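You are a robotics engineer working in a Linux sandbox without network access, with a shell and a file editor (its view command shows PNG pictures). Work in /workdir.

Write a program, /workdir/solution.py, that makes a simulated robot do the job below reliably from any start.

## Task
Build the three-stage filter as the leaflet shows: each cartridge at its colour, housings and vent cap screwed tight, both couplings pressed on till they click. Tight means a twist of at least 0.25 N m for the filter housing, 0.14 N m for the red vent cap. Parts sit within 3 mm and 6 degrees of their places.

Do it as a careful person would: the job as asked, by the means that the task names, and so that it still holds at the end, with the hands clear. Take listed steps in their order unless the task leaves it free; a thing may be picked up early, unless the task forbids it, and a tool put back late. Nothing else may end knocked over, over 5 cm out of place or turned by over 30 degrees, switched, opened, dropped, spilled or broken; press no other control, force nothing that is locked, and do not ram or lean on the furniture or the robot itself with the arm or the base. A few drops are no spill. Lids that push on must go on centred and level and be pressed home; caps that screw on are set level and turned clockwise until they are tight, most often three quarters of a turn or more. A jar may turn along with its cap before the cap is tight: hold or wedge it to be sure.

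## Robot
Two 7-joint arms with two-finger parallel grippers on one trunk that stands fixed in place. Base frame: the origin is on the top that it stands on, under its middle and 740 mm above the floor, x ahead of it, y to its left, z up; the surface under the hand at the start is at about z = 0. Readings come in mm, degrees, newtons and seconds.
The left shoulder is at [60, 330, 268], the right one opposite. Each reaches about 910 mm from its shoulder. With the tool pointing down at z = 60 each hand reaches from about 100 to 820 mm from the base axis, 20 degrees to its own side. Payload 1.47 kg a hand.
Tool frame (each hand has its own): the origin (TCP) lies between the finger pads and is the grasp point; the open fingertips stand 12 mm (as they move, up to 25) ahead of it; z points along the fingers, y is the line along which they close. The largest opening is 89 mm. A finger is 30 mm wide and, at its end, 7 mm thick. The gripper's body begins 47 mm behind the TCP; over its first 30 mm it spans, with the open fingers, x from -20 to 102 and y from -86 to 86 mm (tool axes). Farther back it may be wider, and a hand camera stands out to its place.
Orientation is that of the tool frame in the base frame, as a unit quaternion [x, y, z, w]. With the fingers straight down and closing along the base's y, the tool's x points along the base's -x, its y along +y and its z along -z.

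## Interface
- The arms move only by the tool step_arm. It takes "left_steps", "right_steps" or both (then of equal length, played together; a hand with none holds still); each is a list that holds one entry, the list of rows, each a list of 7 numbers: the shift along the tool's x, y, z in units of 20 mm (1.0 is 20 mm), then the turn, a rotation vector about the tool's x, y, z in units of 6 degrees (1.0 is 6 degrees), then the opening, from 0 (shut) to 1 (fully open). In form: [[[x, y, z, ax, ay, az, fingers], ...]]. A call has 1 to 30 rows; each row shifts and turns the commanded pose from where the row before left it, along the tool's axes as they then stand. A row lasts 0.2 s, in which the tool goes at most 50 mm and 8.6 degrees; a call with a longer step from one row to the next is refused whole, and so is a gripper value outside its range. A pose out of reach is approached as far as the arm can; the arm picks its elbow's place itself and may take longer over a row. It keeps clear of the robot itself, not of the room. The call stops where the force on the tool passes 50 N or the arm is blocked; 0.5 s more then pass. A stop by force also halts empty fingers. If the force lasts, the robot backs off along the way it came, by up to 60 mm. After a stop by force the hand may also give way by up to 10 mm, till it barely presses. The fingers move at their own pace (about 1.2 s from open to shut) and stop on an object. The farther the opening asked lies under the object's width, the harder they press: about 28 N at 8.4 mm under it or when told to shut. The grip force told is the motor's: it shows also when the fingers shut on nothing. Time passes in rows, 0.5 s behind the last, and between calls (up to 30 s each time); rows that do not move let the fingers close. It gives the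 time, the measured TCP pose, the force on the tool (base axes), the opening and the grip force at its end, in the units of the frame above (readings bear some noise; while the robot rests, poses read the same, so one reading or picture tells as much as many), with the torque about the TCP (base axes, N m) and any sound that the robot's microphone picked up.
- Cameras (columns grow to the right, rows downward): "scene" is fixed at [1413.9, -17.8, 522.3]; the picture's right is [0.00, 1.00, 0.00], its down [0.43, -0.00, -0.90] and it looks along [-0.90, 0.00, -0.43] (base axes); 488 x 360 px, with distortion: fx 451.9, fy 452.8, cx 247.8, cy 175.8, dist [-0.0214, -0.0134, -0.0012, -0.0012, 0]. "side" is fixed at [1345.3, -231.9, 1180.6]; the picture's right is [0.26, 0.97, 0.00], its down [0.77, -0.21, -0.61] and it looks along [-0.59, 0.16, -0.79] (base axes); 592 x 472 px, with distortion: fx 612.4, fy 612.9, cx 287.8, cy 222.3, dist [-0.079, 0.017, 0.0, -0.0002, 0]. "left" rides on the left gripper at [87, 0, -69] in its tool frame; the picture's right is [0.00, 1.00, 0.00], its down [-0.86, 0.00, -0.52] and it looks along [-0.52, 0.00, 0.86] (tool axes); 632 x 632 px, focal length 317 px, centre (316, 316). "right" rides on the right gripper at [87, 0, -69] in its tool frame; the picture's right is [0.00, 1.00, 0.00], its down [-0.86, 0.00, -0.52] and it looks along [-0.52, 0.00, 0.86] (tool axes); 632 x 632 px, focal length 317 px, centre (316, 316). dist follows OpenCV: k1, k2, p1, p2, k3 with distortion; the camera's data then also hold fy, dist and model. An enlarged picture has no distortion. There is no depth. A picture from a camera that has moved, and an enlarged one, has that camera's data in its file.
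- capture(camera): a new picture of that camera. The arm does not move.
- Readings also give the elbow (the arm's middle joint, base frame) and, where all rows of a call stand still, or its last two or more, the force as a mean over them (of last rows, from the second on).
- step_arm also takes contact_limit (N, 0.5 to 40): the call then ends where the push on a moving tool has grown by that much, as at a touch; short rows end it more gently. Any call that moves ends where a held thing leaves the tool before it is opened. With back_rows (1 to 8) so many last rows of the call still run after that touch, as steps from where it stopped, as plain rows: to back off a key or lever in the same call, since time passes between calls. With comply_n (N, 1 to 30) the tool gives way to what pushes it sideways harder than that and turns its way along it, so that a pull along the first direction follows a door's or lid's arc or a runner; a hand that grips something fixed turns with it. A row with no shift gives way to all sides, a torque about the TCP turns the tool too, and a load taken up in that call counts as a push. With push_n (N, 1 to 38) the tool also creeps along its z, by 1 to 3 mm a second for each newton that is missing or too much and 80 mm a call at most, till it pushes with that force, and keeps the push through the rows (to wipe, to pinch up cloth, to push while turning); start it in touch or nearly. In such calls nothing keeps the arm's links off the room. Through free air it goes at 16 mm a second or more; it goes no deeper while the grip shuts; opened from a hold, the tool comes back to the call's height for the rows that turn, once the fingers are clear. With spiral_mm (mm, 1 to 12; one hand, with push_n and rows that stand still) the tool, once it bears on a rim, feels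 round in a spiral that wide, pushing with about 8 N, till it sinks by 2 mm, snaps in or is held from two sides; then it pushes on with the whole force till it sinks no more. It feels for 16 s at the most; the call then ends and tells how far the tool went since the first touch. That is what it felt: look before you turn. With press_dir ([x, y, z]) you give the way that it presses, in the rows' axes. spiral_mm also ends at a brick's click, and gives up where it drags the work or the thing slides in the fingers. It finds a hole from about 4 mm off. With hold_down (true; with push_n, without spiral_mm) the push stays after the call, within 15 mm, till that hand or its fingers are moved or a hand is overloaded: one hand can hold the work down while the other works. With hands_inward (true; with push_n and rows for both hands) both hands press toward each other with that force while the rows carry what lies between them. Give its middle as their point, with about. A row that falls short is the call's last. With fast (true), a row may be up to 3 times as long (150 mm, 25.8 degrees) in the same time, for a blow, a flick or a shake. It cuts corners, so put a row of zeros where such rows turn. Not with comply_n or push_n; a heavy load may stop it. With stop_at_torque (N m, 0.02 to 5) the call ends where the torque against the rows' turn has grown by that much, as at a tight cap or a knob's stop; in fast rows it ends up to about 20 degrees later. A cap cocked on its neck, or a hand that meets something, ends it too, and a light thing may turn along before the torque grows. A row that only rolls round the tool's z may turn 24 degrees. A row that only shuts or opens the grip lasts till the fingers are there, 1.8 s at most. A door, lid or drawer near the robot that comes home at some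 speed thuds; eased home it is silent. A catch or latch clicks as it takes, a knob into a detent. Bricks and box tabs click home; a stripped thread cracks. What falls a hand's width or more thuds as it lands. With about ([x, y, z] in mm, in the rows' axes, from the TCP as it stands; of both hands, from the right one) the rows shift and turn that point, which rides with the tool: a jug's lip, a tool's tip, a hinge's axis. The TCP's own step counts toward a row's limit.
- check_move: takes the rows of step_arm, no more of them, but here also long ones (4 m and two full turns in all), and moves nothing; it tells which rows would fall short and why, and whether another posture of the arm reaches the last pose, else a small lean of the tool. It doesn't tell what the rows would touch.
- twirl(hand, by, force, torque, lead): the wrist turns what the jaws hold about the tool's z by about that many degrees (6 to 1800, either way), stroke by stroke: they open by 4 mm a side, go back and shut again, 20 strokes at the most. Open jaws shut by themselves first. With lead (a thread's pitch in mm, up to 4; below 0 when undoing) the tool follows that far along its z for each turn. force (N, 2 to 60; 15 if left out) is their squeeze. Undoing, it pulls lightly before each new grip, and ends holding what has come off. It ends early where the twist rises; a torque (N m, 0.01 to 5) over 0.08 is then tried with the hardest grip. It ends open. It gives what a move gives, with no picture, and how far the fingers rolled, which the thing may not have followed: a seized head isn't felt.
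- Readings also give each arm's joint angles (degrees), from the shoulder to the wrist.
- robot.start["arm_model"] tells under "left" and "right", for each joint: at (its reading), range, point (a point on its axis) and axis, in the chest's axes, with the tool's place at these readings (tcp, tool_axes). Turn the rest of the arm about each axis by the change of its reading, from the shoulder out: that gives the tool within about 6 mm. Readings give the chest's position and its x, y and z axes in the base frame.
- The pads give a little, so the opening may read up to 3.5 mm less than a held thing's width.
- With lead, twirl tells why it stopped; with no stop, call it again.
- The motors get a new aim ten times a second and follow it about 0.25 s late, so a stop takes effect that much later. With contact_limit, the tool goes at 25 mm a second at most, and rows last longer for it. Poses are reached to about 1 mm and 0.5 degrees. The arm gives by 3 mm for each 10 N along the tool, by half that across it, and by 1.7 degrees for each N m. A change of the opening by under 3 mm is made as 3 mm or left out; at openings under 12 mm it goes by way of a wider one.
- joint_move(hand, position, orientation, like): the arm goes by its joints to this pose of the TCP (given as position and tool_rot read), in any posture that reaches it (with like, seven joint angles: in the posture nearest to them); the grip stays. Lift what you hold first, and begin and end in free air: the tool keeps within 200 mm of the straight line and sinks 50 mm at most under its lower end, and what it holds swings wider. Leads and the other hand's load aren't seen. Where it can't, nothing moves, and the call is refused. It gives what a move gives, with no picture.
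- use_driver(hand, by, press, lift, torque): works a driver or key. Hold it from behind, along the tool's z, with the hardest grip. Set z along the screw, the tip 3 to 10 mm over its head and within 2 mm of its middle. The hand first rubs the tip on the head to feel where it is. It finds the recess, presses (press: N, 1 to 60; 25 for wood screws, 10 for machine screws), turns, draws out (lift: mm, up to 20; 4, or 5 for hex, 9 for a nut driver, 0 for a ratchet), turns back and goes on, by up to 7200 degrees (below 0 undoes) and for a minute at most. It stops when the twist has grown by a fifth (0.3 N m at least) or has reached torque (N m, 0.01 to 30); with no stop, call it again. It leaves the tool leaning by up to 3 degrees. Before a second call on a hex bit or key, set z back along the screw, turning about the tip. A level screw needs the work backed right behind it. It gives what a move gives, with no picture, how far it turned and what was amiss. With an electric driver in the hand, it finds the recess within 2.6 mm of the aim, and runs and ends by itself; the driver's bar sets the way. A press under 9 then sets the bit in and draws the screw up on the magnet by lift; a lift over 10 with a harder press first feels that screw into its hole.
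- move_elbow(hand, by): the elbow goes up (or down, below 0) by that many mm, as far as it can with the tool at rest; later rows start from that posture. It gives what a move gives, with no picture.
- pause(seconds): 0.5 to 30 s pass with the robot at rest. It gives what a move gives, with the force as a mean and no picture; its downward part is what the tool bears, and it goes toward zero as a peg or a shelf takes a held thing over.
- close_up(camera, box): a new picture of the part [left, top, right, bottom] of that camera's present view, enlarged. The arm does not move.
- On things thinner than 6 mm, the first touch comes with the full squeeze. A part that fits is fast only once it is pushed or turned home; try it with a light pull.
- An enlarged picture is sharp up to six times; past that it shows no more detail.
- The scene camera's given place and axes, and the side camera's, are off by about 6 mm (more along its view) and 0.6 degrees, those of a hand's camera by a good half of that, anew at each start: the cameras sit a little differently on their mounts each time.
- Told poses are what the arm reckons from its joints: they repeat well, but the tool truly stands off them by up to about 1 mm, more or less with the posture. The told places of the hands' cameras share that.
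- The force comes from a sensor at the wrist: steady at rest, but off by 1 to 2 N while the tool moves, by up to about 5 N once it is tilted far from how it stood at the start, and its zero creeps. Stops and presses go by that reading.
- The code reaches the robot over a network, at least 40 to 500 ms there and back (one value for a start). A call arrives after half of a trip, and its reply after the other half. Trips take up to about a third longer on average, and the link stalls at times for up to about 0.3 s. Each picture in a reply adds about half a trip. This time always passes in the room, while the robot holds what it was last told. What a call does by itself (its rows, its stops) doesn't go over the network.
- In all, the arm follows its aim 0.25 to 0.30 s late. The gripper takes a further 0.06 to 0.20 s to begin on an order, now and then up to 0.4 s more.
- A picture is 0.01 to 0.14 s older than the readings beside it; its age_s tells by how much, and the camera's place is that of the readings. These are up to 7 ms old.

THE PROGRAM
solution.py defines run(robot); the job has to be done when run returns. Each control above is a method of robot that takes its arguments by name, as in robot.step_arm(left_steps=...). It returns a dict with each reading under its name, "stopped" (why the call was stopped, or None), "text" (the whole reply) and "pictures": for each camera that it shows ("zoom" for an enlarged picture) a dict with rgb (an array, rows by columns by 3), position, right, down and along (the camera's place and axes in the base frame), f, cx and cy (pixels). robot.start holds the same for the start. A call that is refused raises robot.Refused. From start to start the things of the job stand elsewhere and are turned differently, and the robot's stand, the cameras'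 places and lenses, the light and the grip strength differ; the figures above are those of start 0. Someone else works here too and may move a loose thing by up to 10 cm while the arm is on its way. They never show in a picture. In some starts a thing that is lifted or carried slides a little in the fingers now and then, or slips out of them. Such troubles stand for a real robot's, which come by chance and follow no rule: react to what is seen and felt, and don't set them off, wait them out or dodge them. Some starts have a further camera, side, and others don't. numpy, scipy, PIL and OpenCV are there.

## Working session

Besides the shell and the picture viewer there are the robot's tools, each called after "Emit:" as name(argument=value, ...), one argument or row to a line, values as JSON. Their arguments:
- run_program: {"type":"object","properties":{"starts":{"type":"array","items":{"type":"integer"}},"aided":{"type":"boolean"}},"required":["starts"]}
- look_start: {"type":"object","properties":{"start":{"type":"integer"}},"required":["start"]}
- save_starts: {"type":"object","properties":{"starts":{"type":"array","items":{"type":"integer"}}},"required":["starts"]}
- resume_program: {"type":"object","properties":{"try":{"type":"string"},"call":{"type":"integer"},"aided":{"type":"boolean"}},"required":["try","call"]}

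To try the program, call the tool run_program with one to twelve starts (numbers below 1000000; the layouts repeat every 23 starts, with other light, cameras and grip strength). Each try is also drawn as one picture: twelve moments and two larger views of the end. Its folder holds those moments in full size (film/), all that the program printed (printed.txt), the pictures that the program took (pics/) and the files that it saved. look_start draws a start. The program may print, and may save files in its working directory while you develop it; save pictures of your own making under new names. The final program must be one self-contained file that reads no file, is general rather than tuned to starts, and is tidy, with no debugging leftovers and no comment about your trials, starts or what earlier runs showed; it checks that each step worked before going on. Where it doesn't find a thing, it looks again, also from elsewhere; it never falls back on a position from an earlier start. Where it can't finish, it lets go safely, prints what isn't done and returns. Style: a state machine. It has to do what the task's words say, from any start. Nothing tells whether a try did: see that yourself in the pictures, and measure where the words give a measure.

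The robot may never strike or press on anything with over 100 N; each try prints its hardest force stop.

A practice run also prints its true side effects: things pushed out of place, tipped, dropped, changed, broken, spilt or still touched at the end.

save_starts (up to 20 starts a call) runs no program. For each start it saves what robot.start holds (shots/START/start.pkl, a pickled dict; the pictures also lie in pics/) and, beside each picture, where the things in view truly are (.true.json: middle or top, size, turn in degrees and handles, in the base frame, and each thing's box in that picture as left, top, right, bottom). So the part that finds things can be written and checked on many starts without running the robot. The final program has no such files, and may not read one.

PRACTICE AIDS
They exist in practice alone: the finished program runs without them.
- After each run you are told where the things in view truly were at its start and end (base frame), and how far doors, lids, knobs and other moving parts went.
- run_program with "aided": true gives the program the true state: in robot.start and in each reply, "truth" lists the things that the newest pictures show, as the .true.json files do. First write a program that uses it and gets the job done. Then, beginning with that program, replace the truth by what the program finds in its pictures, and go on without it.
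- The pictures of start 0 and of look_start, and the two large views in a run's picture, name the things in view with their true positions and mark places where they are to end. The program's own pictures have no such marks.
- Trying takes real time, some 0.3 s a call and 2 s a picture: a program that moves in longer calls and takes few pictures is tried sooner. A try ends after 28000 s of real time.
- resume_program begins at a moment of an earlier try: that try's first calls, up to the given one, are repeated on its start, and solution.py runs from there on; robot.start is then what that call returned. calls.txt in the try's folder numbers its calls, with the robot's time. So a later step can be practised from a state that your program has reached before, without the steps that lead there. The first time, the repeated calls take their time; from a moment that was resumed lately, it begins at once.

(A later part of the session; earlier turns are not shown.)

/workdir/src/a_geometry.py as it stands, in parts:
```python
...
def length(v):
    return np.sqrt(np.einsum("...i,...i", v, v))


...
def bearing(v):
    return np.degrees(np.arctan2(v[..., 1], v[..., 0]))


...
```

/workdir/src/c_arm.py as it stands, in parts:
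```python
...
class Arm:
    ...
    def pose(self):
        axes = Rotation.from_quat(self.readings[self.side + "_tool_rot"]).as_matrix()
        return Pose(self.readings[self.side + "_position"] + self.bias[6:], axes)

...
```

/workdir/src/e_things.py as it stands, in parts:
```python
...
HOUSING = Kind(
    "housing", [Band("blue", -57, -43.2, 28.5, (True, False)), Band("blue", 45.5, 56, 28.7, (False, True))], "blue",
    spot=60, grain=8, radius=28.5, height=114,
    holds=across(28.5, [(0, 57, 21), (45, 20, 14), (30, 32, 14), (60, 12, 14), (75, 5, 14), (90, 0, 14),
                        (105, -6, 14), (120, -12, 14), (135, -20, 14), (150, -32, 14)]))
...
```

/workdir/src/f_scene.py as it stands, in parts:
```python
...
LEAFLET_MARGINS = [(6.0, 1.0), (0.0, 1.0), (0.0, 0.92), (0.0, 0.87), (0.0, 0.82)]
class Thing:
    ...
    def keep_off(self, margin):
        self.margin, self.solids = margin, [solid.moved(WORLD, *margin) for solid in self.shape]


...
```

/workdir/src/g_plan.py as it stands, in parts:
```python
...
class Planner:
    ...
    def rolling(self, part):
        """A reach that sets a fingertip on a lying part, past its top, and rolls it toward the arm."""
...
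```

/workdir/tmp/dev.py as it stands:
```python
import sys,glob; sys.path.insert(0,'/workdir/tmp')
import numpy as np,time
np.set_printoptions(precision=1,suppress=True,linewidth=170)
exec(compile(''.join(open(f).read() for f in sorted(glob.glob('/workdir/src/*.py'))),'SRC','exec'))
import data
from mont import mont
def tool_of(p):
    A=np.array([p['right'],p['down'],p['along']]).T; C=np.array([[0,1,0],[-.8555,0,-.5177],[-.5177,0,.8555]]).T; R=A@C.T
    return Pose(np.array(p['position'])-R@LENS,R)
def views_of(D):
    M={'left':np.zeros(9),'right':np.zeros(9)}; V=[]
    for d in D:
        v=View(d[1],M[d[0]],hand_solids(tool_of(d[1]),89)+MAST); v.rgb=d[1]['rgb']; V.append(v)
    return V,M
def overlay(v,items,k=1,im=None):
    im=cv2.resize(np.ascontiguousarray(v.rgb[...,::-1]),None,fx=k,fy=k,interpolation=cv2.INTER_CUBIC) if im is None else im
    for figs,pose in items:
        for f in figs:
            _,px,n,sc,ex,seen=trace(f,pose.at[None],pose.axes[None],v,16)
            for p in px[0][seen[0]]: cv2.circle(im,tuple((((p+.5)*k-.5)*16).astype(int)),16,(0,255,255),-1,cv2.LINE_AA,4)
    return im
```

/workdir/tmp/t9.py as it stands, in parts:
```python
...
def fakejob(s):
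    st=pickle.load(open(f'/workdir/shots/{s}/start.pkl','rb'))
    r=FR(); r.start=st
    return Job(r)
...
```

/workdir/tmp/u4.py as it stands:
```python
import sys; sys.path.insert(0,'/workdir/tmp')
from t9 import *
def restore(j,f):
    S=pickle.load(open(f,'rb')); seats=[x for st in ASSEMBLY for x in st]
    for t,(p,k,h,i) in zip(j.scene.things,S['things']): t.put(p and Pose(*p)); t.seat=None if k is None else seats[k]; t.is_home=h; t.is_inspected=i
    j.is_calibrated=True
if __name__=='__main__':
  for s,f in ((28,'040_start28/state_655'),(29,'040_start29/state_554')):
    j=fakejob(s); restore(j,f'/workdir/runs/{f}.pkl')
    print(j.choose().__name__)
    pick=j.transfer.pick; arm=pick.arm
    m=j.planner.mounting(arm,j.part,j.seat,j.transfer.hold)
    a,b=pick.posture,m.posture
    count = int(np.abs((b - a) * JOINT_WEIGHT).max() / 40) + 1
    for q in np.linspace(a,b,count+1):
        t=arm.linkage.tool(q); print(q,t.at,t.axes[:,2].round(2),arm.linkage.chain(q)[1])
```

```bash
cd /workdir; grep -v joint_move runs/079_start141/log.txt | grep -A10 "^roll_closer" | head -80; grep -v joint_move runs/079_start149/log.txt | sed -n 40,120p
```

```text
roll_closer call 626 t=1410 cpu=129 wall=1162 housing
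    #632 step_arm left [914.8 197.5 129. ] F [ 0.  -1.  -1.5] o 45.3  
    #634 step_arm left [913.7 197.6 128.9] F [ 0.2 -1.2 -1.6] o 45.3  
    #635 step_arm left [913.3 197.2  92.7] F [ 0.2 -1.  -1.6] o 45.3  
    #636 step_arm left [913.3 197.1  84.4] F [ 0.3 -1.1 -1.6] o 45.3  
    #637 step_arm left [913.8 197.7  77.5] F [ 0.2 -1.  -0.8] o 45.3 stopped in row 14 (left hand): the force on the tool changed by as much as was asked; the commanded pose now lies on the row's line, as far along as the tool got 
    #638 step_arm left [889.3 202.7  78.3] F [-0.4 -1.7  4.3] o 45.6  
    #639 step_arm left [889.3 202.3 123.5] F [-0.1 -1.2 -1.5] o 45.3  
choose call 639 t=1443 cpu=132 wall=1180 
inspect call 639 t=1443 cpu=132 wall=1180 housing
  051_inspect housing ok=True sc=0.63 at [868.2 126.3  28.5] tilt 90.0 moved [0. 0. 0.] 0.0 err [ 1.2  0.3 -0.5] ttilt 90
--
roll_closer call 653 t=1460 cpu=142 wall=1201 housing
    #662 step_arm left [894.  198.6 133.9] F [ 0.3 -0.7 -1. ] o 45.3  
    #663 step_arm left [893.4 198.4  97.3] F [ 0.2 -0.2 -1.2] o 45.3  
    #664 step_arm left [893.8 196.8  89.6] F [ 0.4 -0.6 -1.1] o 45.3  
    #665 step_arm left [894.  197.7  82.2] F [ 0.1 -0.8 -0.3] o 45.3 stopped in row 14 (left hand): the force on the tool changed by as much as was asked; the commanded pose now lies on the row's line, as far along as the tool got 
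    #666 step_arm left [879.7 200.9  81.6] F [-0.3 -0.3  3.4] o 45.6  
    #667 step_arm left [879.6 200.4 127.7] F [ 0.2 -0.6 -1.4] o 45.3  
choose call 667 t=1497 cpu=144 wall=1221 
inspect call 667 t=1497 cpu=144 wall=1221 housing
  052_inspect housing ok=True sc=0.64 at [853.1 129.2  28.5] tilt 90.0 moved [ 0. -0.  0.] 0.1 err [ 1.1 -0.8 -0.5] ttilt 90
  uneven 0.225 at 64 deg
--
roll_closer call 681 t=1518 cpu=154 wall=1243 housing
    #684 step_arm right [852.1  50.  129. ] F [0.3 2.4 1.1] o 45.3  
    #686 step_arm right [853.   49.4 128.5] F [0.3 2.3 0.8] o 45.3  
    #687 step_arm right [852.6  50.1  93.2] F [0.2 2.5 1. ] o 45.3  
    #688 step_arm right [853.4  48.4  94.2] F [-0.1  2.4  1. ] o 45.3  
    #689 step_arm right [853.3  48.5  85.3] F [0.  2.3 1. ] o 45.3  
    #690 step_arm right [853.3  49.1  74.5] F [-0.1  2.   0.9] o 45.3  
    #691 step_arm right [853.6  48.3 124.5] F [-0.1  2.   1. ] o 45.3  
choose call 691 t=1543 cpu=155 wall=1255 
inspect call 691 t=1543 cpu=155 wall=1255 housing
    #693 step_arm right [766.   41.8 137.1] F [0.2 1.5 0.5] o 88.7  
--
roll_closer call 701 t=1556 cpu=164 wall=1273 housing
    #704 step_arm right [831.4  55.4 131.1] F [0.3 1.1 1.1] o 45.3  
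    #706 step_arm right [832.4  54.7 130.3] F [0.2 1.2 1. ] o 45.3  
    #707 step_arm right [832.   55.2  96.1] F [0.4 1.1 0.9] o 45.3  
    #708 step_arm right [832.3  55.1  87.4] F [0.5 1.3 1.3] o 45.3  
    #709 step_arm right [832.5  55.5  80.4] F [0.2 1.1 2.5] o 45.3 stopped in row 14 (right hand): the force on the tool changed by as much as was asked; the commanded pose now lies on the row's line, as far along as the tool got 
    #710 step_arm right [798.1  62.7  82.5] F [-0.2  1.1  3.8] o 45.6  
    #711 step_arm right [798.7  61.7 131.1] F [0.3 1.1 0.9] o 45.3  
choose call 711 t=1584 cpu=165 wall=1288 
inspect call 711 t=1584 cpu=165 wall=1288 housing
    #714 step_arm right [732.1  48.2 136.5] F [0.2 1.6 0.7] o 88.7  
    #109 step_arm left [606.5  59.6 150.4] F [-0.4 -0.2  0.1] o 39.2  
    #110 step_arm left [606.6  59.5  88.4] F [-0.8  0.1  0.2] o 39.2  
    #111 step_arm left [606.   59.6  80.4] F [-0.3 -0.2  0.1] o 39.2  
    #112 twirl left [606.7  60.3  79.6] F [-0.4 -0.3  0. ] o 38.1  ['fingers rolled: 360.0', 'strokes: 3'] j7 -166.8 
    #113 twirl left [606.7  60.3  77.9] F [-0.2 -0.3  0.1] o 38.1  ['fingers rolled: 360.0', 'strokes: 3'] j7 -165.8 
    #114 twirl left [607.4  60.4  78.4] F [-0.4  0.   0. ] o 37.4 the twist at the wrist rose to the torque asked for ['fingers rolled: 309.0', 'strokes: 4'] j7 -110.3 
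    #115 step_arm left [607.4  60.5  78.4] F [-0.6 -0.2  0. ] o 37.4  
    #116 step_arm left [607.2  60.5 174. ] F [-0.5 -0.1  0.1] o 37.4  
check call 116 t=305 cpu=58 wall=342 vent cap
    #120 step_arm left [514.4 120.2 123.2] F [-0.6 -0.4 -0.9] o 88.9  
  004_check vent cap ok=True sc=0.72 at [607.5  60.1  55.6] tilt 0.1 moved [ 0.   0.1 -0.4] 0.1 err [ 0.5  0.1 -0.4] ttilt 0
choose call 122 t=315 cpu=59 wall=349 
tip_ring call 122 t=315 cpu=59 wall=349 seal ring
    #127 step_arm right [ 529.2 -145.4  129.5] F [0.  0.  0.1] o 66.5  
  005_tip_ring seal ring ok=True sc=0.87 at [ 530.2 -145.8   21.3] tilt 0.0 moved [ 1.1 -0.3  0. ] 0.0 err [0.2 0.2 0.3] ttilt 0
    #131 step_arm right [ 531.7 -145.4  129.8] F [0.  0.  0.2] o 66.5  
    #132 step_arm right [ 531.9 -145.2   46.7] F [0.1 0.2 0.1] o 66.5  
    #133 step_arm right [ 532.  -145.3   35.1] F [0.2 0.1 0.1] o 66.5  
    #134 step_arm right [ 531.9 -145.4   34.9] F [0.2 0.  0.5] o 58.4  
    #135 step_arm right [ 535.3 -146.1   40.6] F [0.  0.1 0.2] o 54.9 stopped in row 7 (right hand): the held thing left the tool; the commanded pose is now the measured one 
    #137 step_arm right [ 536.5 -146.7   40.7] F [0.1 0.  0.1] o 54.9  
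    #138 step_arm right [ 545.7 -149.6   38.6] F [0.3 0.1 0.2] o 54.9  
    #139 step_arm right [ 545.7 -149.6   38.5] F [0.3 0.1 0.2] o 64.0  
    #140 step_arm right [ 545.7 -149.5  133.4] F [0.2 0.  0. ] o 64.0  
fetch_ring call 140 t=346 cpu=60 wall=370 seal ring
    #142 step_arm right [ 519.6 -143.   146.2] F [0.3 0.1 0. ] o 24.1  
  006_fetch_ring seal ring ok=True sc=0.87 at [ 529.2 -146.2   21.4] tilt 0.6 moved [-11.6   2.5   0.1] 17.7 err [ 0.2 -0.2  0.4] ttilt 0
SETBACK the ring doesn't lean on its peg
recover call 145 t=351 cpu=60 wall=373 seal ring
    #146 step_arm right [ 519.5 -143.   146.1] F [0.3 0.1 0.1] o 33.9  
    #147 step_arm right [ 519.9 -142.8  240.7] F [0.2 0.1 0. ] o 33.9  
choose call 147 t=357 cpu=60 wall=376 
tip_ring call 147 t=357 cpu=60 wall=376 seal ring
    #149 step_arm right [ 529.8 -146.2  130. ] F [0.1 0.  0.2] o 66.1  
  007_tip_ring seal ring ok=True sc=0.87 at [ 529.  -146.2   21.4] tilt 0.6 moved [-0.1  0.   0. ] 0.0 err [ 0.  -0.2  0.4] ttilt 0
    #153 step_arm right [ 529.8 -146.2  130. ] F [0.1 0.  0.4] o 66.1  
    #154 step_arm right [ 530.5 -145.4   47.3] F [0.3 0.1 0.1] o 66.1  
    #155 step_arm right [ 530.4 -145.3   35.4] F [0.3 0.  0.2] o 66.1  
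    #156 step_arm right [ 530.4 -145.3   35.5] F [ 0.3 -0.1  0.3] o 58.4  
    #157 step_arm right [ 534.8 -146.4   40.9] F [ 0.2 -0.1  0.1] o 58.4  
    #158 step_arm right [ 544.3 -150.    38.6] F [ 0.2 -0.1  0.2] o 58.1  
    #159 step_arm right [ 544.2 -149.8   38.5] F [ 0.2 -0.2  0.2] o 64.4  
    #160 step_arm right [ 544.2 -149.7  133.4] F [ 0.1  0.1 -0.1] o 64.4  
fetch_ring call 160 t=378 cpu=61 wall=393 seal ring
    #162 step_arm right [ 518.6 -143.   146.1] F [0.6 0.  0.3] o 24.5  
  008_fetch_ring seal ring ok=True sc=0.87 at [ 540.1 -149.1   21.3] tilt 18.3 moved [ 0.5 -0.  -0. ] 2.4 err [ 0.1 -0.1  2.3] ttilt 18
    #166 step_arm right [ 519.7 -142.5  146. ] F [0.3 0.  0.1] o 24.5  
    #167 step_arm right [ 520.5 -142.9   65.5] F [0.3 0.  0.1] o 24.5  
    #168 step_arm right [ 520.2 -143.    51.6] F [0.2 0.  0.3] o 24.5  
    #169 step_arm right [ 520.3 -143.    47.7] F [0.3 0.2 0.4] o 24.5 stopped in row 21 (right hand): the force on the tool changed by as much as was asked; the commanded pose now lies on the row's line, as far along as the tool got 
    #170 step_arm right [ 520.3 -143.    47.7] F [0.5 0.1 0.1] o 11.5  
    #171 step_arm right [ 520.  -142.8  142.5] F [0.3 0.  0. ] o 11.5  
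set_ring call 171 t=399 cpu=62 wall=410 seal ring
  009_set_ring seal ring ok=True sc=0.79 at [ 541.8 -148.4  116.1] tilt 17.2 moved [ 1.9  0.5 -0.1] 1.5 err [0.8 0.6 1.1] ttilt 17
  010_set_ring seal ring ok=True sc=0.80 at [359.9  39.1 151. ] tilt 2.2 moved [ 0.3 -0.5  0.2] 0.4 err [-0.1  1.1  2. ] ttilt 2
    #178 step_arm right [332.2  32.8 112.5] F [ 0.1 -0.1  0.1] o 11.5  
    #179 step_arm right [331.8  33.1  98.4] F [0.3 0.  0.2] o 11.5  
    #180 step_arm right [332.   33.1 100.5] F [0.4 0.2 0.3] o 11.5  
    #181 step_arm right [331.8  32.9  76.9] F [0.3 0.  0.3] o 11.5  
    #182 step_arm right [331.2  32.5  73.3] F [0.1 0.  0.7] o 11.5 stopped in row 7 (right hand): the force on the tool changed by as much as was asked; the commanded pose now lies on the row's line, as far along as the tool got 
    #183 step_arm right [330.8  32.9  73.3] F [-2.1 -1.8  1.3] o 16.4  
    #184 step_arm right [331.1  33.6 168.5] F [0.3 0.1 0.1] o 16.4  
check call 184 t=422 cpu=62 wall=431 seal ring
    #187 step_arm right [436.2 -35.9 109.7] F [0.2 0.  0.2] o 88.5  
  011_check seal ring ok=True sc=0.75 at [360.3  39.9  38.3] tilt 0.9 moved [-0.2 -0.2  1.1] 0.9 err [ 1.3 -0.1  1.3] ttilt 0
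choose call 189 t=430 cpu=63 wall=436 
tip_ring call 189 t=430 cpu=63 wall=436 seal ring
    #192 step_arm right [364.9 -99.8 129.5] F [0.4 0.  0.3] o 66.5  
  012_tip_ring seal ring ok=True sc=0.87 at [ 365.1 -100.1   21.3] tilt 0.0 moved [-0.2 -0.4  0. ] 0.0 err [ 0.1 -0.1  0.3] ttilt 0
    #196 step_arm right [364.9 -99.8 129.6] F [0.3 0.  0.4] o 66.5  
    #197 step_arm right [365.4 -99.3  46.7] F [0.3 0.  0.2] o 66.5  
    #198 step_arm right [365.7 -99.   35.3] F [0.3 0.1 0.3] o 66.5  
    #199 step_arm right [365.6 -99.1  35.3] F [0.4 0.  0.7] o 58.4  
    #200 step_arm right [361.4 -97.6  41.1] F [0.4 0.  0.2] o 56.7  
    #201 step_arm right [351.5 -95.4  39.3] F [0.3 0.2 0.7] o 58.4  
    #202 step_arm right [351.5 -95.4  39.2] F [ 0.3 -0.1  0.3] o 63.7  
    #203 step_arm right [351.6 -95.6 133.7] F [0.6 0.2 0.3] o 63.7  
fetch_ring call 203 t=454 cpu=64 wall=453 seal ring
    #206 step_arm right [ 375.5 -102.6  146.2] F [0.3 0.  0.2] o 23.4  
  013_fetch_ring seal ring ok=True sc=0.87 at [354.8 -98.3  21.2] tilt 17.9 moved [ 0.3 -1.1 -0.1] 1.7 err [ 0.8 -0.3  2.2] ttilt 18
    #210 step_arm right [ 376.6 -103.   146.3] F [ 0.3 -0.1  0.2] o 23.4  
```

```bash
cd /workdir; cat src/e_things.py; cat src/f_scene.py
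```

```text
# ---------------------------------------------------------------- the things of the job

Hold = namedtuple("Hold", "tool width spare")
Hold.__doc__ = """A way to hold a round part: the tool's pose in the part's frame, coming from its
x side; the width between the fingers; and how much less deep they may reach."""


def across(radius, grips):
    """Holds across a round part. A grip gives the fingers' angle to its axis (0 is from the upper
    end), where along the axis they cross it, and how far their tips reach past that point."""
    holds = []
    for slant, along, depth in grips:
        z = -turn([0, 1, 0], slant)[:, 2]
        at = along * UP + (depth - fingertip(2 * radius)) * z
        spare = max(depth - 2, 0) * (1 + 0.8 * abs(z[2])) if slant else 0
        holds += [Hold(Pose(at, frame(z, [0, side, 0])), 2 * radius, spare) for side in ((1, -1) if slant else (1,))]
    return holds


def end_to_end(height):
    at = np.array([fingertip(height) - 8, 0, 0])
    return [Hold(Pose(at, frame([-1, 0, 0], side * UP)), height, 3) for side in (1, -1)]


class Kind:
    """A sort of thing. Its figures are what shows in pictures; the key is a colour that marks a
    spot round the anchor. A round part's z runs from its middle to the end that is mounted on top."""

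    def __init__(self, name, figures, key, solids=(), anchor=(0, 0, 0), spot=20.0, grain=6.0,
                 radius=0.0, height=0.0, holds=()):
        self.name, self.figures, self.key, self.anchor = name, figures, key, np.array(anchor, float)
        self.spot, self.grain, self.radius, self.height = spot, grain, radius, height
        self.solids = solids or [post(radius, -height / 2, height / 2)]
        self.holds = holds

    def balls(self):
        """A round part as balls in its own frame."""
        rim = self.radius * heading(np.arange(0, 360, 30))
        levels = np.linspace(-self.height / 2, self.height / 2, int(self.height / 20) + 2)
        return np.array([[x, y, z, 0] for x, y, _ in rim for z in levels])


def post(radius, low, high, spot=(0, 0)):
    return cylinder([*spot, low], [*spot, high], radius)


def rectangle(x, y_low, z_low, y_high, z_high):
    return [[-x, y_low, z_low], [x, y_low, z_low], [x, y_high, z_high], [-x, y_high, z_high]]


OPEN = (False, False)
VENT = (157.0, 20.0)
NIPPLES = {"blue": (-200.0, -12.0), "green": (200.0, -12.0)}
BOSSES = {"white": (-90.0, 0.0), "black": (0.0, 0.0), "orange": (90.0, 0.0)}
BOSS_TOP = 52.0
PEGS = [(-85.0, 0.0), (0.0, 0.0), (85.0, 0.0)]
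PEG_TOP = 22.0

FITTINGS = [Band("red", 36, 46, 7.75, offset=VENT), Band("brass", 46, 55, 2.75, offset=VENT)] + [
    band for colour, spot in NIPPLES.items()
    for band in (Band(colour, 36, 38.5, 12.75, offset=spot), Band("brass", 38.5, 55, 5.75, offset=spot))]
MANIFOLD = Kind(
    "manifold", [Face("light", rectangle(223, -37, 35, 37, 35), UP)] + FITTINGS, "inlet",
    [box(WORLD, [-225, -39, 0], [225, 39, 36]), box(WORLD, [-248, -12, 0], [248, 12, 9]), post(7.75, 36, 55, VENT)]
    + [solid for spot in BOSSES.values() for solid in (post(22.3, 36, BOSS_TOP, spot), post(5.75, 52, 75, spot))]
    + [solid for spot in NIPPLES.values() for solid in (post(12.75, 36, 38.5, spot), post(5.75, 36, 56, spot))],
    anchor=(*NIPPLES["blue"], 42), spot=14, grain=8)
LEAFLET = Kind(
    "leaflet", [Face("paper", rectangle(210, -97, 3, 52, 261), [0, -0.87, 0.5]),
                Face("paper", rectangle(210, -97, 2, 96, 2), [0, 0.87, -0.1])], "paper",
    [box(Pose(np.array([0, -97.0, 0]), turn([-1, 0, 0], 29.7)), [-211, -2, 0], [211, 4, 303]),
     box(WORLD, [-211, -97, 0], [211, 97, 3]), box(WORLD, [-127, 20, 0], [127, 84, 200])], spot=40, grain=12)
BOARD = Kind(
    "seal board", [Face("wood", rectangle(125, -35, 8, 35, 8), UP)], "wood",
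    [box(WORLD, [-125, -35, 0], [125, 35, 8])]
    + [solid for spot in PEGS for solid in (post(25, 8, 19, spot), post(18.5, 19, PEG_TOP, spot))],
    anchor=(0, 0, 10), spot=50, grain=8)
RING = Kind("seal ring", [Band("red", -2, 2, 29.1)], "red", spot=55, grain=5, radius=29, height=5)
CAP = Kind(
    "vent cap", [Band("red", -1.1, 9, 12.6)], "red", grain=5, radius=12.5, height=20,
    holds=across(12.5, [(0, 10, 12), (15, 4, 5), (30, 1, 0), (50, -3, 0), (90, 3, 8), (130, 6, 0)]))
HOUSING = Kind(
    "housing", [Band("blue", -57, -43.2, 28.5, (True, False)), Band("blue", 45.5, 56, 28.7, (False, True))], "blue",
    spot=60, grain=8, radius=28.5, height=114,
    holds=across(28.5, [(0, 57, 21), (45, 20, 14), (30, 32, 14), (60, 12, 14), (75, 5, 14), (90, 0, 14),
                        (105, -6, 14), (120, -12, 14), (135, -20, 14), (150, -32, 14)]))
END_FACES = [Band("light", 41, 42, 17.5, slants=(0, 90)), Band("light", -42, -41, 17.5, slants=(90, 180))]
END_CAPS = [Band("cool", 39, 42, 17.5, slants=(0, 90)), Band("cool", -42, -39, 17.5, slants=(90, 180))]
CARTRIDGES = {
    name: Kind(f"{name} cartridge", [Band(colour, -34, 37, 17, OPEN)] + ends, colour,
               spot=30, radius=17.5, height=84,
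               holds=across(17.5, [(0, 42, 28), (15, 25, 12), (30, 18, 10), (45, 10, 10), (60, 8, 10),
                                   (90, 0, 12), (125, -8, 10)]))
    for name, colour, ends in (("orange", "orange", END_FACES), ("black", "dark", END_FACES),
                               ("white", "cream", END_FACES + END_CAPS))
}
COUPLINGS = {
    name: Kind(f"{name} coupling", [Band(name, -23.5, 0, 12.5, slants=(0, 15)),
                                    Band(name, -23.5, 3, 12.5, (True, False), slants=(15, 45)),
                                    Band(name, -23.5, 0, 12.5, (True, False), slants=(45, 180)),
                                    Band("dark", 6.5, 23.3, 5.4, (False, True), slants=(25, 150))], name,
               [post(12.5, -23.5, 0), post(10.5, 0, 7), post(6, 7, 23.5)],
               anchor=(0, 0, -12), grain=5, radius=12.5, height=47,
               holds=across(12.5, [(0, -1, 15.5), (20, -10, 4), (50, -17, 0), (35, -11, 0), (50, -8, 0),
                                   (70, -12, 4), (90, -12, 8), (110, -12, 4), (130, -7, 0)])
               + end_to_end(47) + across(5.5, [(0, 23.5, 14), (35, 14, 2), (50, 15, 3)]))
    for name in NIPPLES
}

Seat = namedtuple("Seat", "kind spot meets rests ends")
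Seat.__doc__ = """A part's place on the manifold, with the heights of the part's middle
where it first meets its seat, where it rests on it, and where it is home."""

ASSEMBLY = [
    [Seat(CAP, VENT, 65, 59, 56)],
    [Seat(RING, spot, 78, 43, 37.2) for spot in BOSSES.values()],
    [Seat(CARTRIDGES[name], spot, 117, 93, 93) for name, spot in BOSSES.items()],
    [Seat(HOUSING, spot, 192, 105, 96) for spot in BOSSES.values()],
    [Seat(COUPLINGS[name], spot, 79, 74, 62.5) for name, spot in NIPPLES.items()],
]


def search(kind, stances, views, area, tries=9000, lift=0.0, lean=0.0):
    """Likely poses of a thing within a box on the table. A stance is a height with axes,
    which may be off by about the lift and the lean."""
    found, most = [], 4
    xs, ys = (np.arange(-half, half, kind.grain) for half in area.half[:2])
    cells = level(area.pose.place(grid(xs, ys, [0.0])))
    for height, group in itertools.groupby(stances, lambda stance: stance[0]):
        axes = np.array([stance[1] for stance in group])
        anchors = axes @ kind.anchor
        total, seen = 0.0, 0.3
        for view in views:
            pixels, depth = view.project(cells + UP * (height + anchors[0, 2]))
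            shown = view.sees(pixels, depth)
            total, seen = total + view.read(view.map(kind.key), pixels) * shown, seen + shown
        plan = (total / seen).reshape(len(xs), len(ys))
        blob = kind.spot / kind.grain / 3
        peaks = cv2.GaussianBlur(plan, (0, 0), blob) - cv2.GaussianBlur(plan, (0, 0), 3 * blob)
        spots = cells[np.argsort(-peaks.ravel())[:min(1500, tries // len(axes))]]
        at = (spots[:, None] - level(anchors) + UP * height).reshape(-1, 3)
        all_axes = np.tile(axes, (len(spots), 1, 1))
        scores = evidence(kind.figures, at, all_axes, views, 0.8 * kind.grain, 3)
        for _ in range(most):
            best = scores.argmax()
            found.append((scores[best], Pose(at[best], all_axes[best])))
            alike = np.abs(all_axes - all_axes[best]).max((1, 2)) < 0.7
            scores[alike & (length(at - at[best]) < kind.spot)] = -1
    found.sort(key=lambda entry: -entry[0])
    reaches = kind.grain * np.array([2, 1.2, 0.7, 0.4])
    errors = freedom(reaches[0], lift, lean, spin=15)
    return [adjust(kind.figures, pose, views, errors, reaches) for _, pose in found[:2 * most]]


def score(kind, pose, views):
    return np.mean([evidence(kind.figures, pose.at[None], pose.axes[None], views, kind.grain / k, 8) for k in (2, 5)])


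def turned_stances(yaws):
    return [(0.0, turn(UP, yaw)) for yaw in yaws]


def resting_stances(kind):
    """The ways in which a round part can rest on the table."""
    lying = [(kind.radius, frame(heading(yaw))) for yaw in range(0, 360, 20)]
    return [(kind.height / 2, np.eye(3))] + lying


def odd_stances(kind):
    """The ways in which a round part can come to rest after a fall, also on and against other things."""
    def leaning(slopes, step):
        return [turn(heading(yaw), slope) for slope in slopes for yaw in range(0, 360, step)]

    if kind is RING:
        return [(height, axes) for height in (2.5, 12, 22, 32, 42, 54) for axes in [np.eye(3)] + leaning([22], 45)]
    standing = [(floor + kind.height / 2, axes) for floor in (0, 10, 36) for axes in (np.eye(3), turn([180, 0, 0]))]
    return standing + [(floor + kind.radius, axes) for floor in (1, 12, 24, 36) for axes in leaning([65, 90, 115], 30)]


# ---------------------------------------------------------------- the model of the table top

WORK_AREA = box(WORLD, [-200, -680, 0], [1000, 680, 0])
LEAST_SCORE = 0.2
# Margins, each with the share of their radius that the ample balls of an arm count with.
LEAFLET_MARGINS = [(6.0, 1.0), (0.0, 1.0), (0.0, 0.92), (0.0, 0.87), (0.0, 0.82)]


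class Thing:
    """One thing on the table. Its pose is None while it isn't known."""

    def __init__(self, kind, margin=(1.0, 1.0)):
        self.kind, self.margin = kind, margin
        self.seat, self.is_inspected, self.is_home = None, False, False
        self.put(None)

    def put(self, pose):
        self.pose = pose
        self.shape = [solid.moved(pose) for solid in self.kind.solids] if pose else []
        self.keep_off(self.margin)

    def keep_off(self, margin):
        self.margin, self.solids = margin, [solid.moved(WORLD, *margin) for solid in self.shape]


class Scene:
    def __init__(self):
        self.manifold, self.leaflet = Thing(MANIFOLD, (0.0, 1.0)), Thing(LEAFLET, LEAFLET_MARGINS[0])
        self.board = Thing(BOARD)
        kinds = [RING] * 3 + [HOUSING] * 3 + [*CARTRIDGES.values(), CAP, *COUPLINGS.values()]
        self.parts = [Thing(kind) for kind in kinds]
        self.things = [self.manifold, self.leaflet, self.board] + self.parts
        self.stray_kinds = {RING}

    def seat_pose(self, seat, height):
        return Pose(self.manifold.pose.place([*seat.spot, height]), np.eye(3))

    def peg_poses(self):
        """The poses of rings that lie flat round the board's pegs."""
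        return [Pose(self.board.pose.place([*peg, PEG_TOP - 0.7]), np.eye(3)) for peg in PEGS if self.board.pose]

    def is_flat_on_peg(self, ring):
        miss = min(length(ring.pose.at - peg.at) for peg in self.peg_poses())
        return miss < 25 and ring.pose.at[2] < PEG_TOP + 1 and angle(ring.pose.axes[:, 2], UP) < 9

    def rings_on_pegs(self):
        return [part for part in self.parts if part.kind is RING and self.is_flat_on_peg(part)]

    def missing(self):
        return [thing for thing in self.things if not thing.pose]

    def solids(self, *without):
        """The obstacles; among them is a fence against the room, which the cameras don't survey."""
        spots = np.array([thing.pose.at for thing in self.parts if thing.pose] + [np.zeros(3)])
        low, high = np.minimum(spots.min(0) + 150, [60, -330, 0]), np.maximum(spots.max(0) - 150, [0, 330, 0])
        fence = Outside(box(WORLD, [low[0], low[1], -500], [900, high[1], 800]), 345)
        return [TABLE, fence] + MAST + [s for t in self.things if t not in without for s in t.solids]

    def screen(self, views, *without):
        solids = [solid for thing in self.things if thing not in without for solid in thing.shape]
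        for view in views:
            view.hide_behind(solids)

    def usual_poses(self, kind, views, area):
        """Likely poses of a thing that rests as such things do."""
        if kind is MANIFOLD:
            return search(kind, turned_stances(np.arange(0, 360, 2.5)), views, area)
        if kind is LEAFLET:
            stances = turned_stances(bearing(self.manifold.pose.axes[:, 0]) + np.arange(-40, 41, 5))
            return search(kind, stances, views, box(self.manifold.pose, [-250, 110, 0], [250, 400, 0]), 30000)
        if kind is RING:
            return [adjust(kind.figures, pose, views, freedom(shift=4), [6, 3]) for pose in self.peg_poses()]
        stances = turned_stances(np.arange(0, 180, 5)) if kind is BOARD else resting_stances(kind)
        return search(kind, stances, views, area)

    def is_vacant(self, kind, pose):
        """Whether a thing at that pose would keep out of the known things."""
        others = MAST + PEDESTALS + [solid for thing in self.things for solid in thing.shape]
        core = 26 * heading(np.arange(0, 360, 45)) if kind is RING else [solid.pose.at for solid in kind.solids]
        return clearance(pose.place(core)[None], 0.0, others)[0] > (0 if kind is RING else 0.6 * kind.radius)

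    def find(self, thing, views, area=WORK_AREA):
        """Searches the views for a thing, and puts it where it shows best."""
        def best(poses, handicap, so_far):
            rated = [(score(kind, pose, views) - handicap, pose) for pose in poses if self.is_vacant(kind, pose)]
            return max([so_far, *rated], key=lambda entry: entry[0])

        kind = thing.kind
        thing.put(None)
        self.screen(views)
        found = best(self.usual_poses(kind, views, area), 0.0, (LEAST_SCORE, None))
        if kind in self.stray_kinds and found[0] < 0.5:
            found = best(search(kind, odd_stances(kind), views, area, lift=6, lean=12), 0.08, found)
        thing.put(found[1])

    def measure(self, thing, views, errors, reaches=(5, 2.5, 1.2), guesses=()):
        """Corrects a thing's pose, or the best of other guesses, by the views; tells whether they show it there."""
        self.screen(views, thing)
        poses = [adjust(thing.kind.figures, guess, views, errors, reaches) for guess in (thing.pose, *guesses)]
        pose = max(poses, key=lambda pose: score(thing.kind, pose, views))
        is_there = score(thing.kind, pose, views) > LEAST_SCORE
        if is_there:
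            thing.put(pose)
        return is_there

    def measure_slide(self, part, view, slides):
        """Corrects a held part's pose, if the view plainly shows a slide, by the first kind that fits well."""
        self.screen([view], part)
        poses = [part.pose] + [adjust(part.kind.figures, part.pose, [view], errors, reaches)
                               for errors in slides for reaches in ((4, 2, 1.2), (14, 8, 4, 2, 1.2))]
        scores = np.array([score(part.kind, pose, [view]) for pose in poses])
        if scores.max() > max(0.45, scores[0] + 0.15):
            part.put(poses[np.argmax(1.15 * scores + 0.02 > scores.max())])

    def find_missing(self, views):
        for thing in self.missing():
            self.find(thing, views)

    def find_loose_things(self, views):
        """Forgets where the things are that aren't mounted, and searches for them anew."""
        for thing in self.things[1:]:
            if not thing.seat:
                thing.put(None)
                thing.is_inspected = False
        self.find_missing(views)
```

View /workdir/runs/079_start164/film.png

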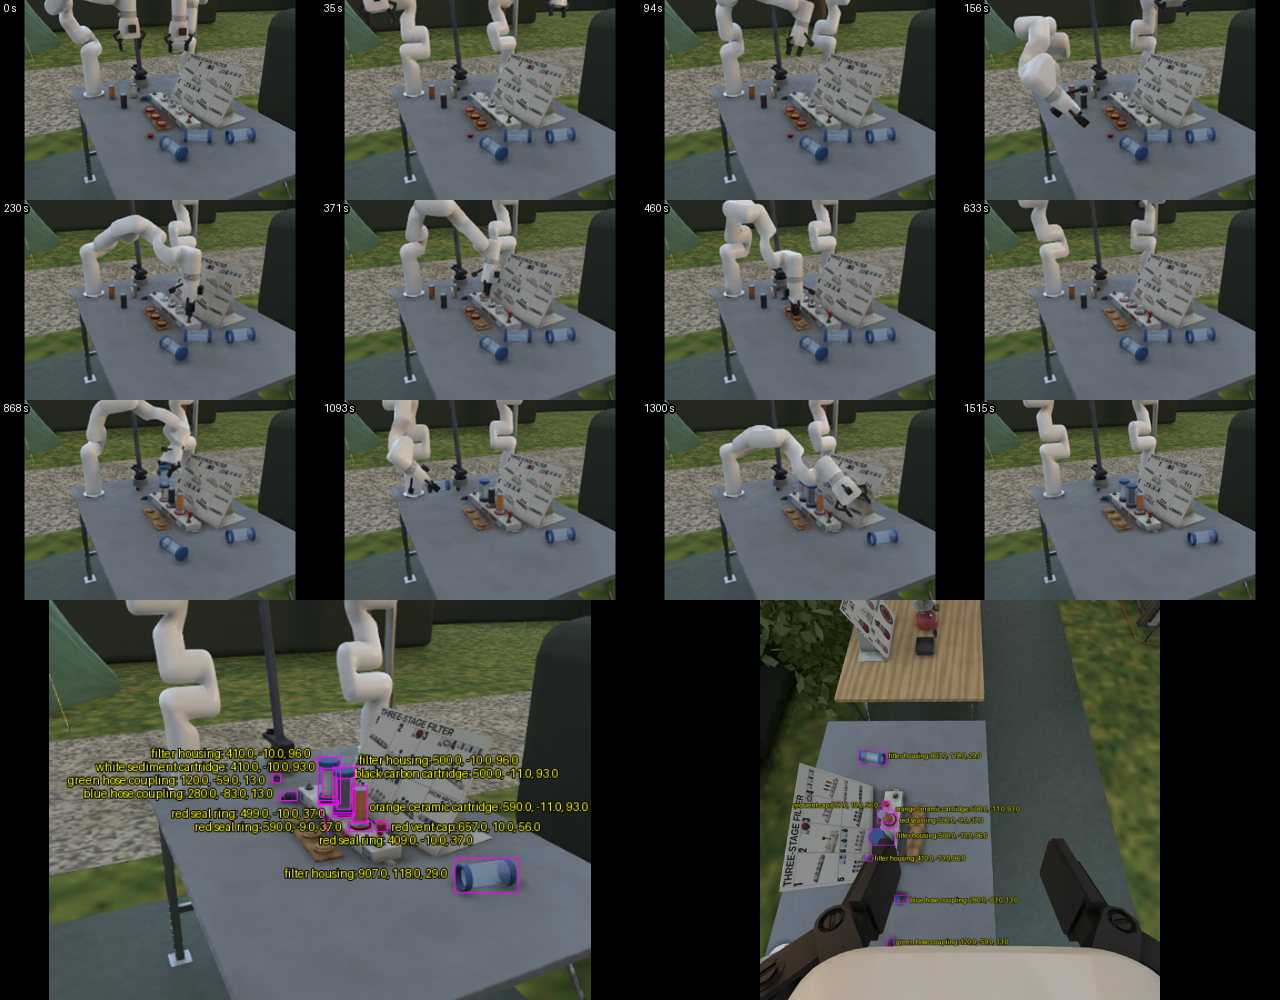

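```bash
cd /workdir/tmp; cat t9.py | head -40; cat > x8.py <<'EOF'
from u4 import *
import time
for f in ('079_start164/state_573','079_start141/state_626','079_start141/state_653'):
    j=fakejob(26); restore(j,f'/workdir/runs/{f}.pkl')
    S=j.scene; P=j.planner; H=[p for p in S.parts if p.kind is HOUSING and not p.seat][0]
    print(f,H.pose.at,H.pose.axes[:,2],S.leaflet.pose.at,bearing(S.leaflet.pose.axes[:,0]))
    for m in LEAFLET_MARGINS:
        S.leaflet.keep_off(m); r=P.rolling(H)
        if r: print(m,r.arm.side,round(r.cost,1),r.posture.round(),r.poses[-2].at,length(r.poses[-1].at-r.poses[-2].at).round(), r.poses[-2].axes[:,2].round(2), r.poses[-2].axes[:,1].round(2))
        else: print(m,None)
EOF
python3 x8.py
```

```text
from dev import *
import pickle
class FR: 
    Refused=Exception
def fakejob(s):
    st=pickle.load(open(f'/workdir/shots/{s}/start.pkl','rb'))
    r=FR(); r.start=st
    return Job(r)
if __name__=='__main__':
    j=fakejob(23)
    for arm in j.arms:
        mirror = np.array([1, np.sign(arm.linkage.shoulder[1]), 1])
        for eye, target in SURVEY:
            p=viewing(eye * mirror, target * mirror, -90)
            b=hand_balls(89)
            sol=j.obstacles()
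            print(arm.side,p.at,p.axes[:,2],p.axes[:,0],len(arm.linkage.postures(p)),[round(float(clearance(p.place(b[:,:3])[None],b[:,3],[s])[0])) for s in sol])
079_start164/state_573 [888.7 121.8  28.5] [0.2 1.  0. ] [539.2 172.1   0. ] 7.507695674854805
(6.0, 1.0) None
(0.0, 1.0) None
(0.0, 0.92) None
(0.0, 0.87) None
(0.0, 0.82) left 3.9 [-22. 101.  95.  45. -54.  27. 128.] [909.6 198.4  80. ] 15.0 [ 0.7 -0.7 -0.4] [ 0.7  0.7 -0. ]
079_start141/state_626 [889.3 121.7  28.5] [0.2 1.  0. ] [540.2 172.    0. ] 7.24251628438231
(6.0, 1.0) None
(0.0, 1.0) None
(0.0, 0.92) None
(0.0, 0.87) None
(0.0, 0.82) left 3.4 [-18. 104. 108.  39. -66.  33. -52.] [914.9 197.3  79.1] 25.0 [ 0.7 -0.7 -0.4] [-0.7 -0.7 -0. ]
079_start141/state_653 [867.8 126.4  28.5] [0.2 1.  0. ] [540.2 172.    0. ] 7.24251628438231
(6.0, 1.0) None
(0.0, 1.0) None
(0.0, 0.92) left 3.8 [-19.  96. 100.  40. -77.  47. 147.] [894.7 197.3  83.7] 15.0 [ 0.6 -0.5 -0.6] [ 0.7  0.7 -0. ]
(0.0, 0.87) left 2.4 [-17.  90.  82.  37. -55.  42. 142.] [899.5 196.3  82.8] 25.0 [ 0.6 -0.5 -0.6] [ 0.7  0.7 -0. ]
(0.0, 0.82) left 2.0 [-26. 102.  94.  52. -58.  25. -48.] [898.4 200.9  77.4] 35.0 [ 0.7 -0.7 -0.4] [-0.7 -0.7  0. ]
```

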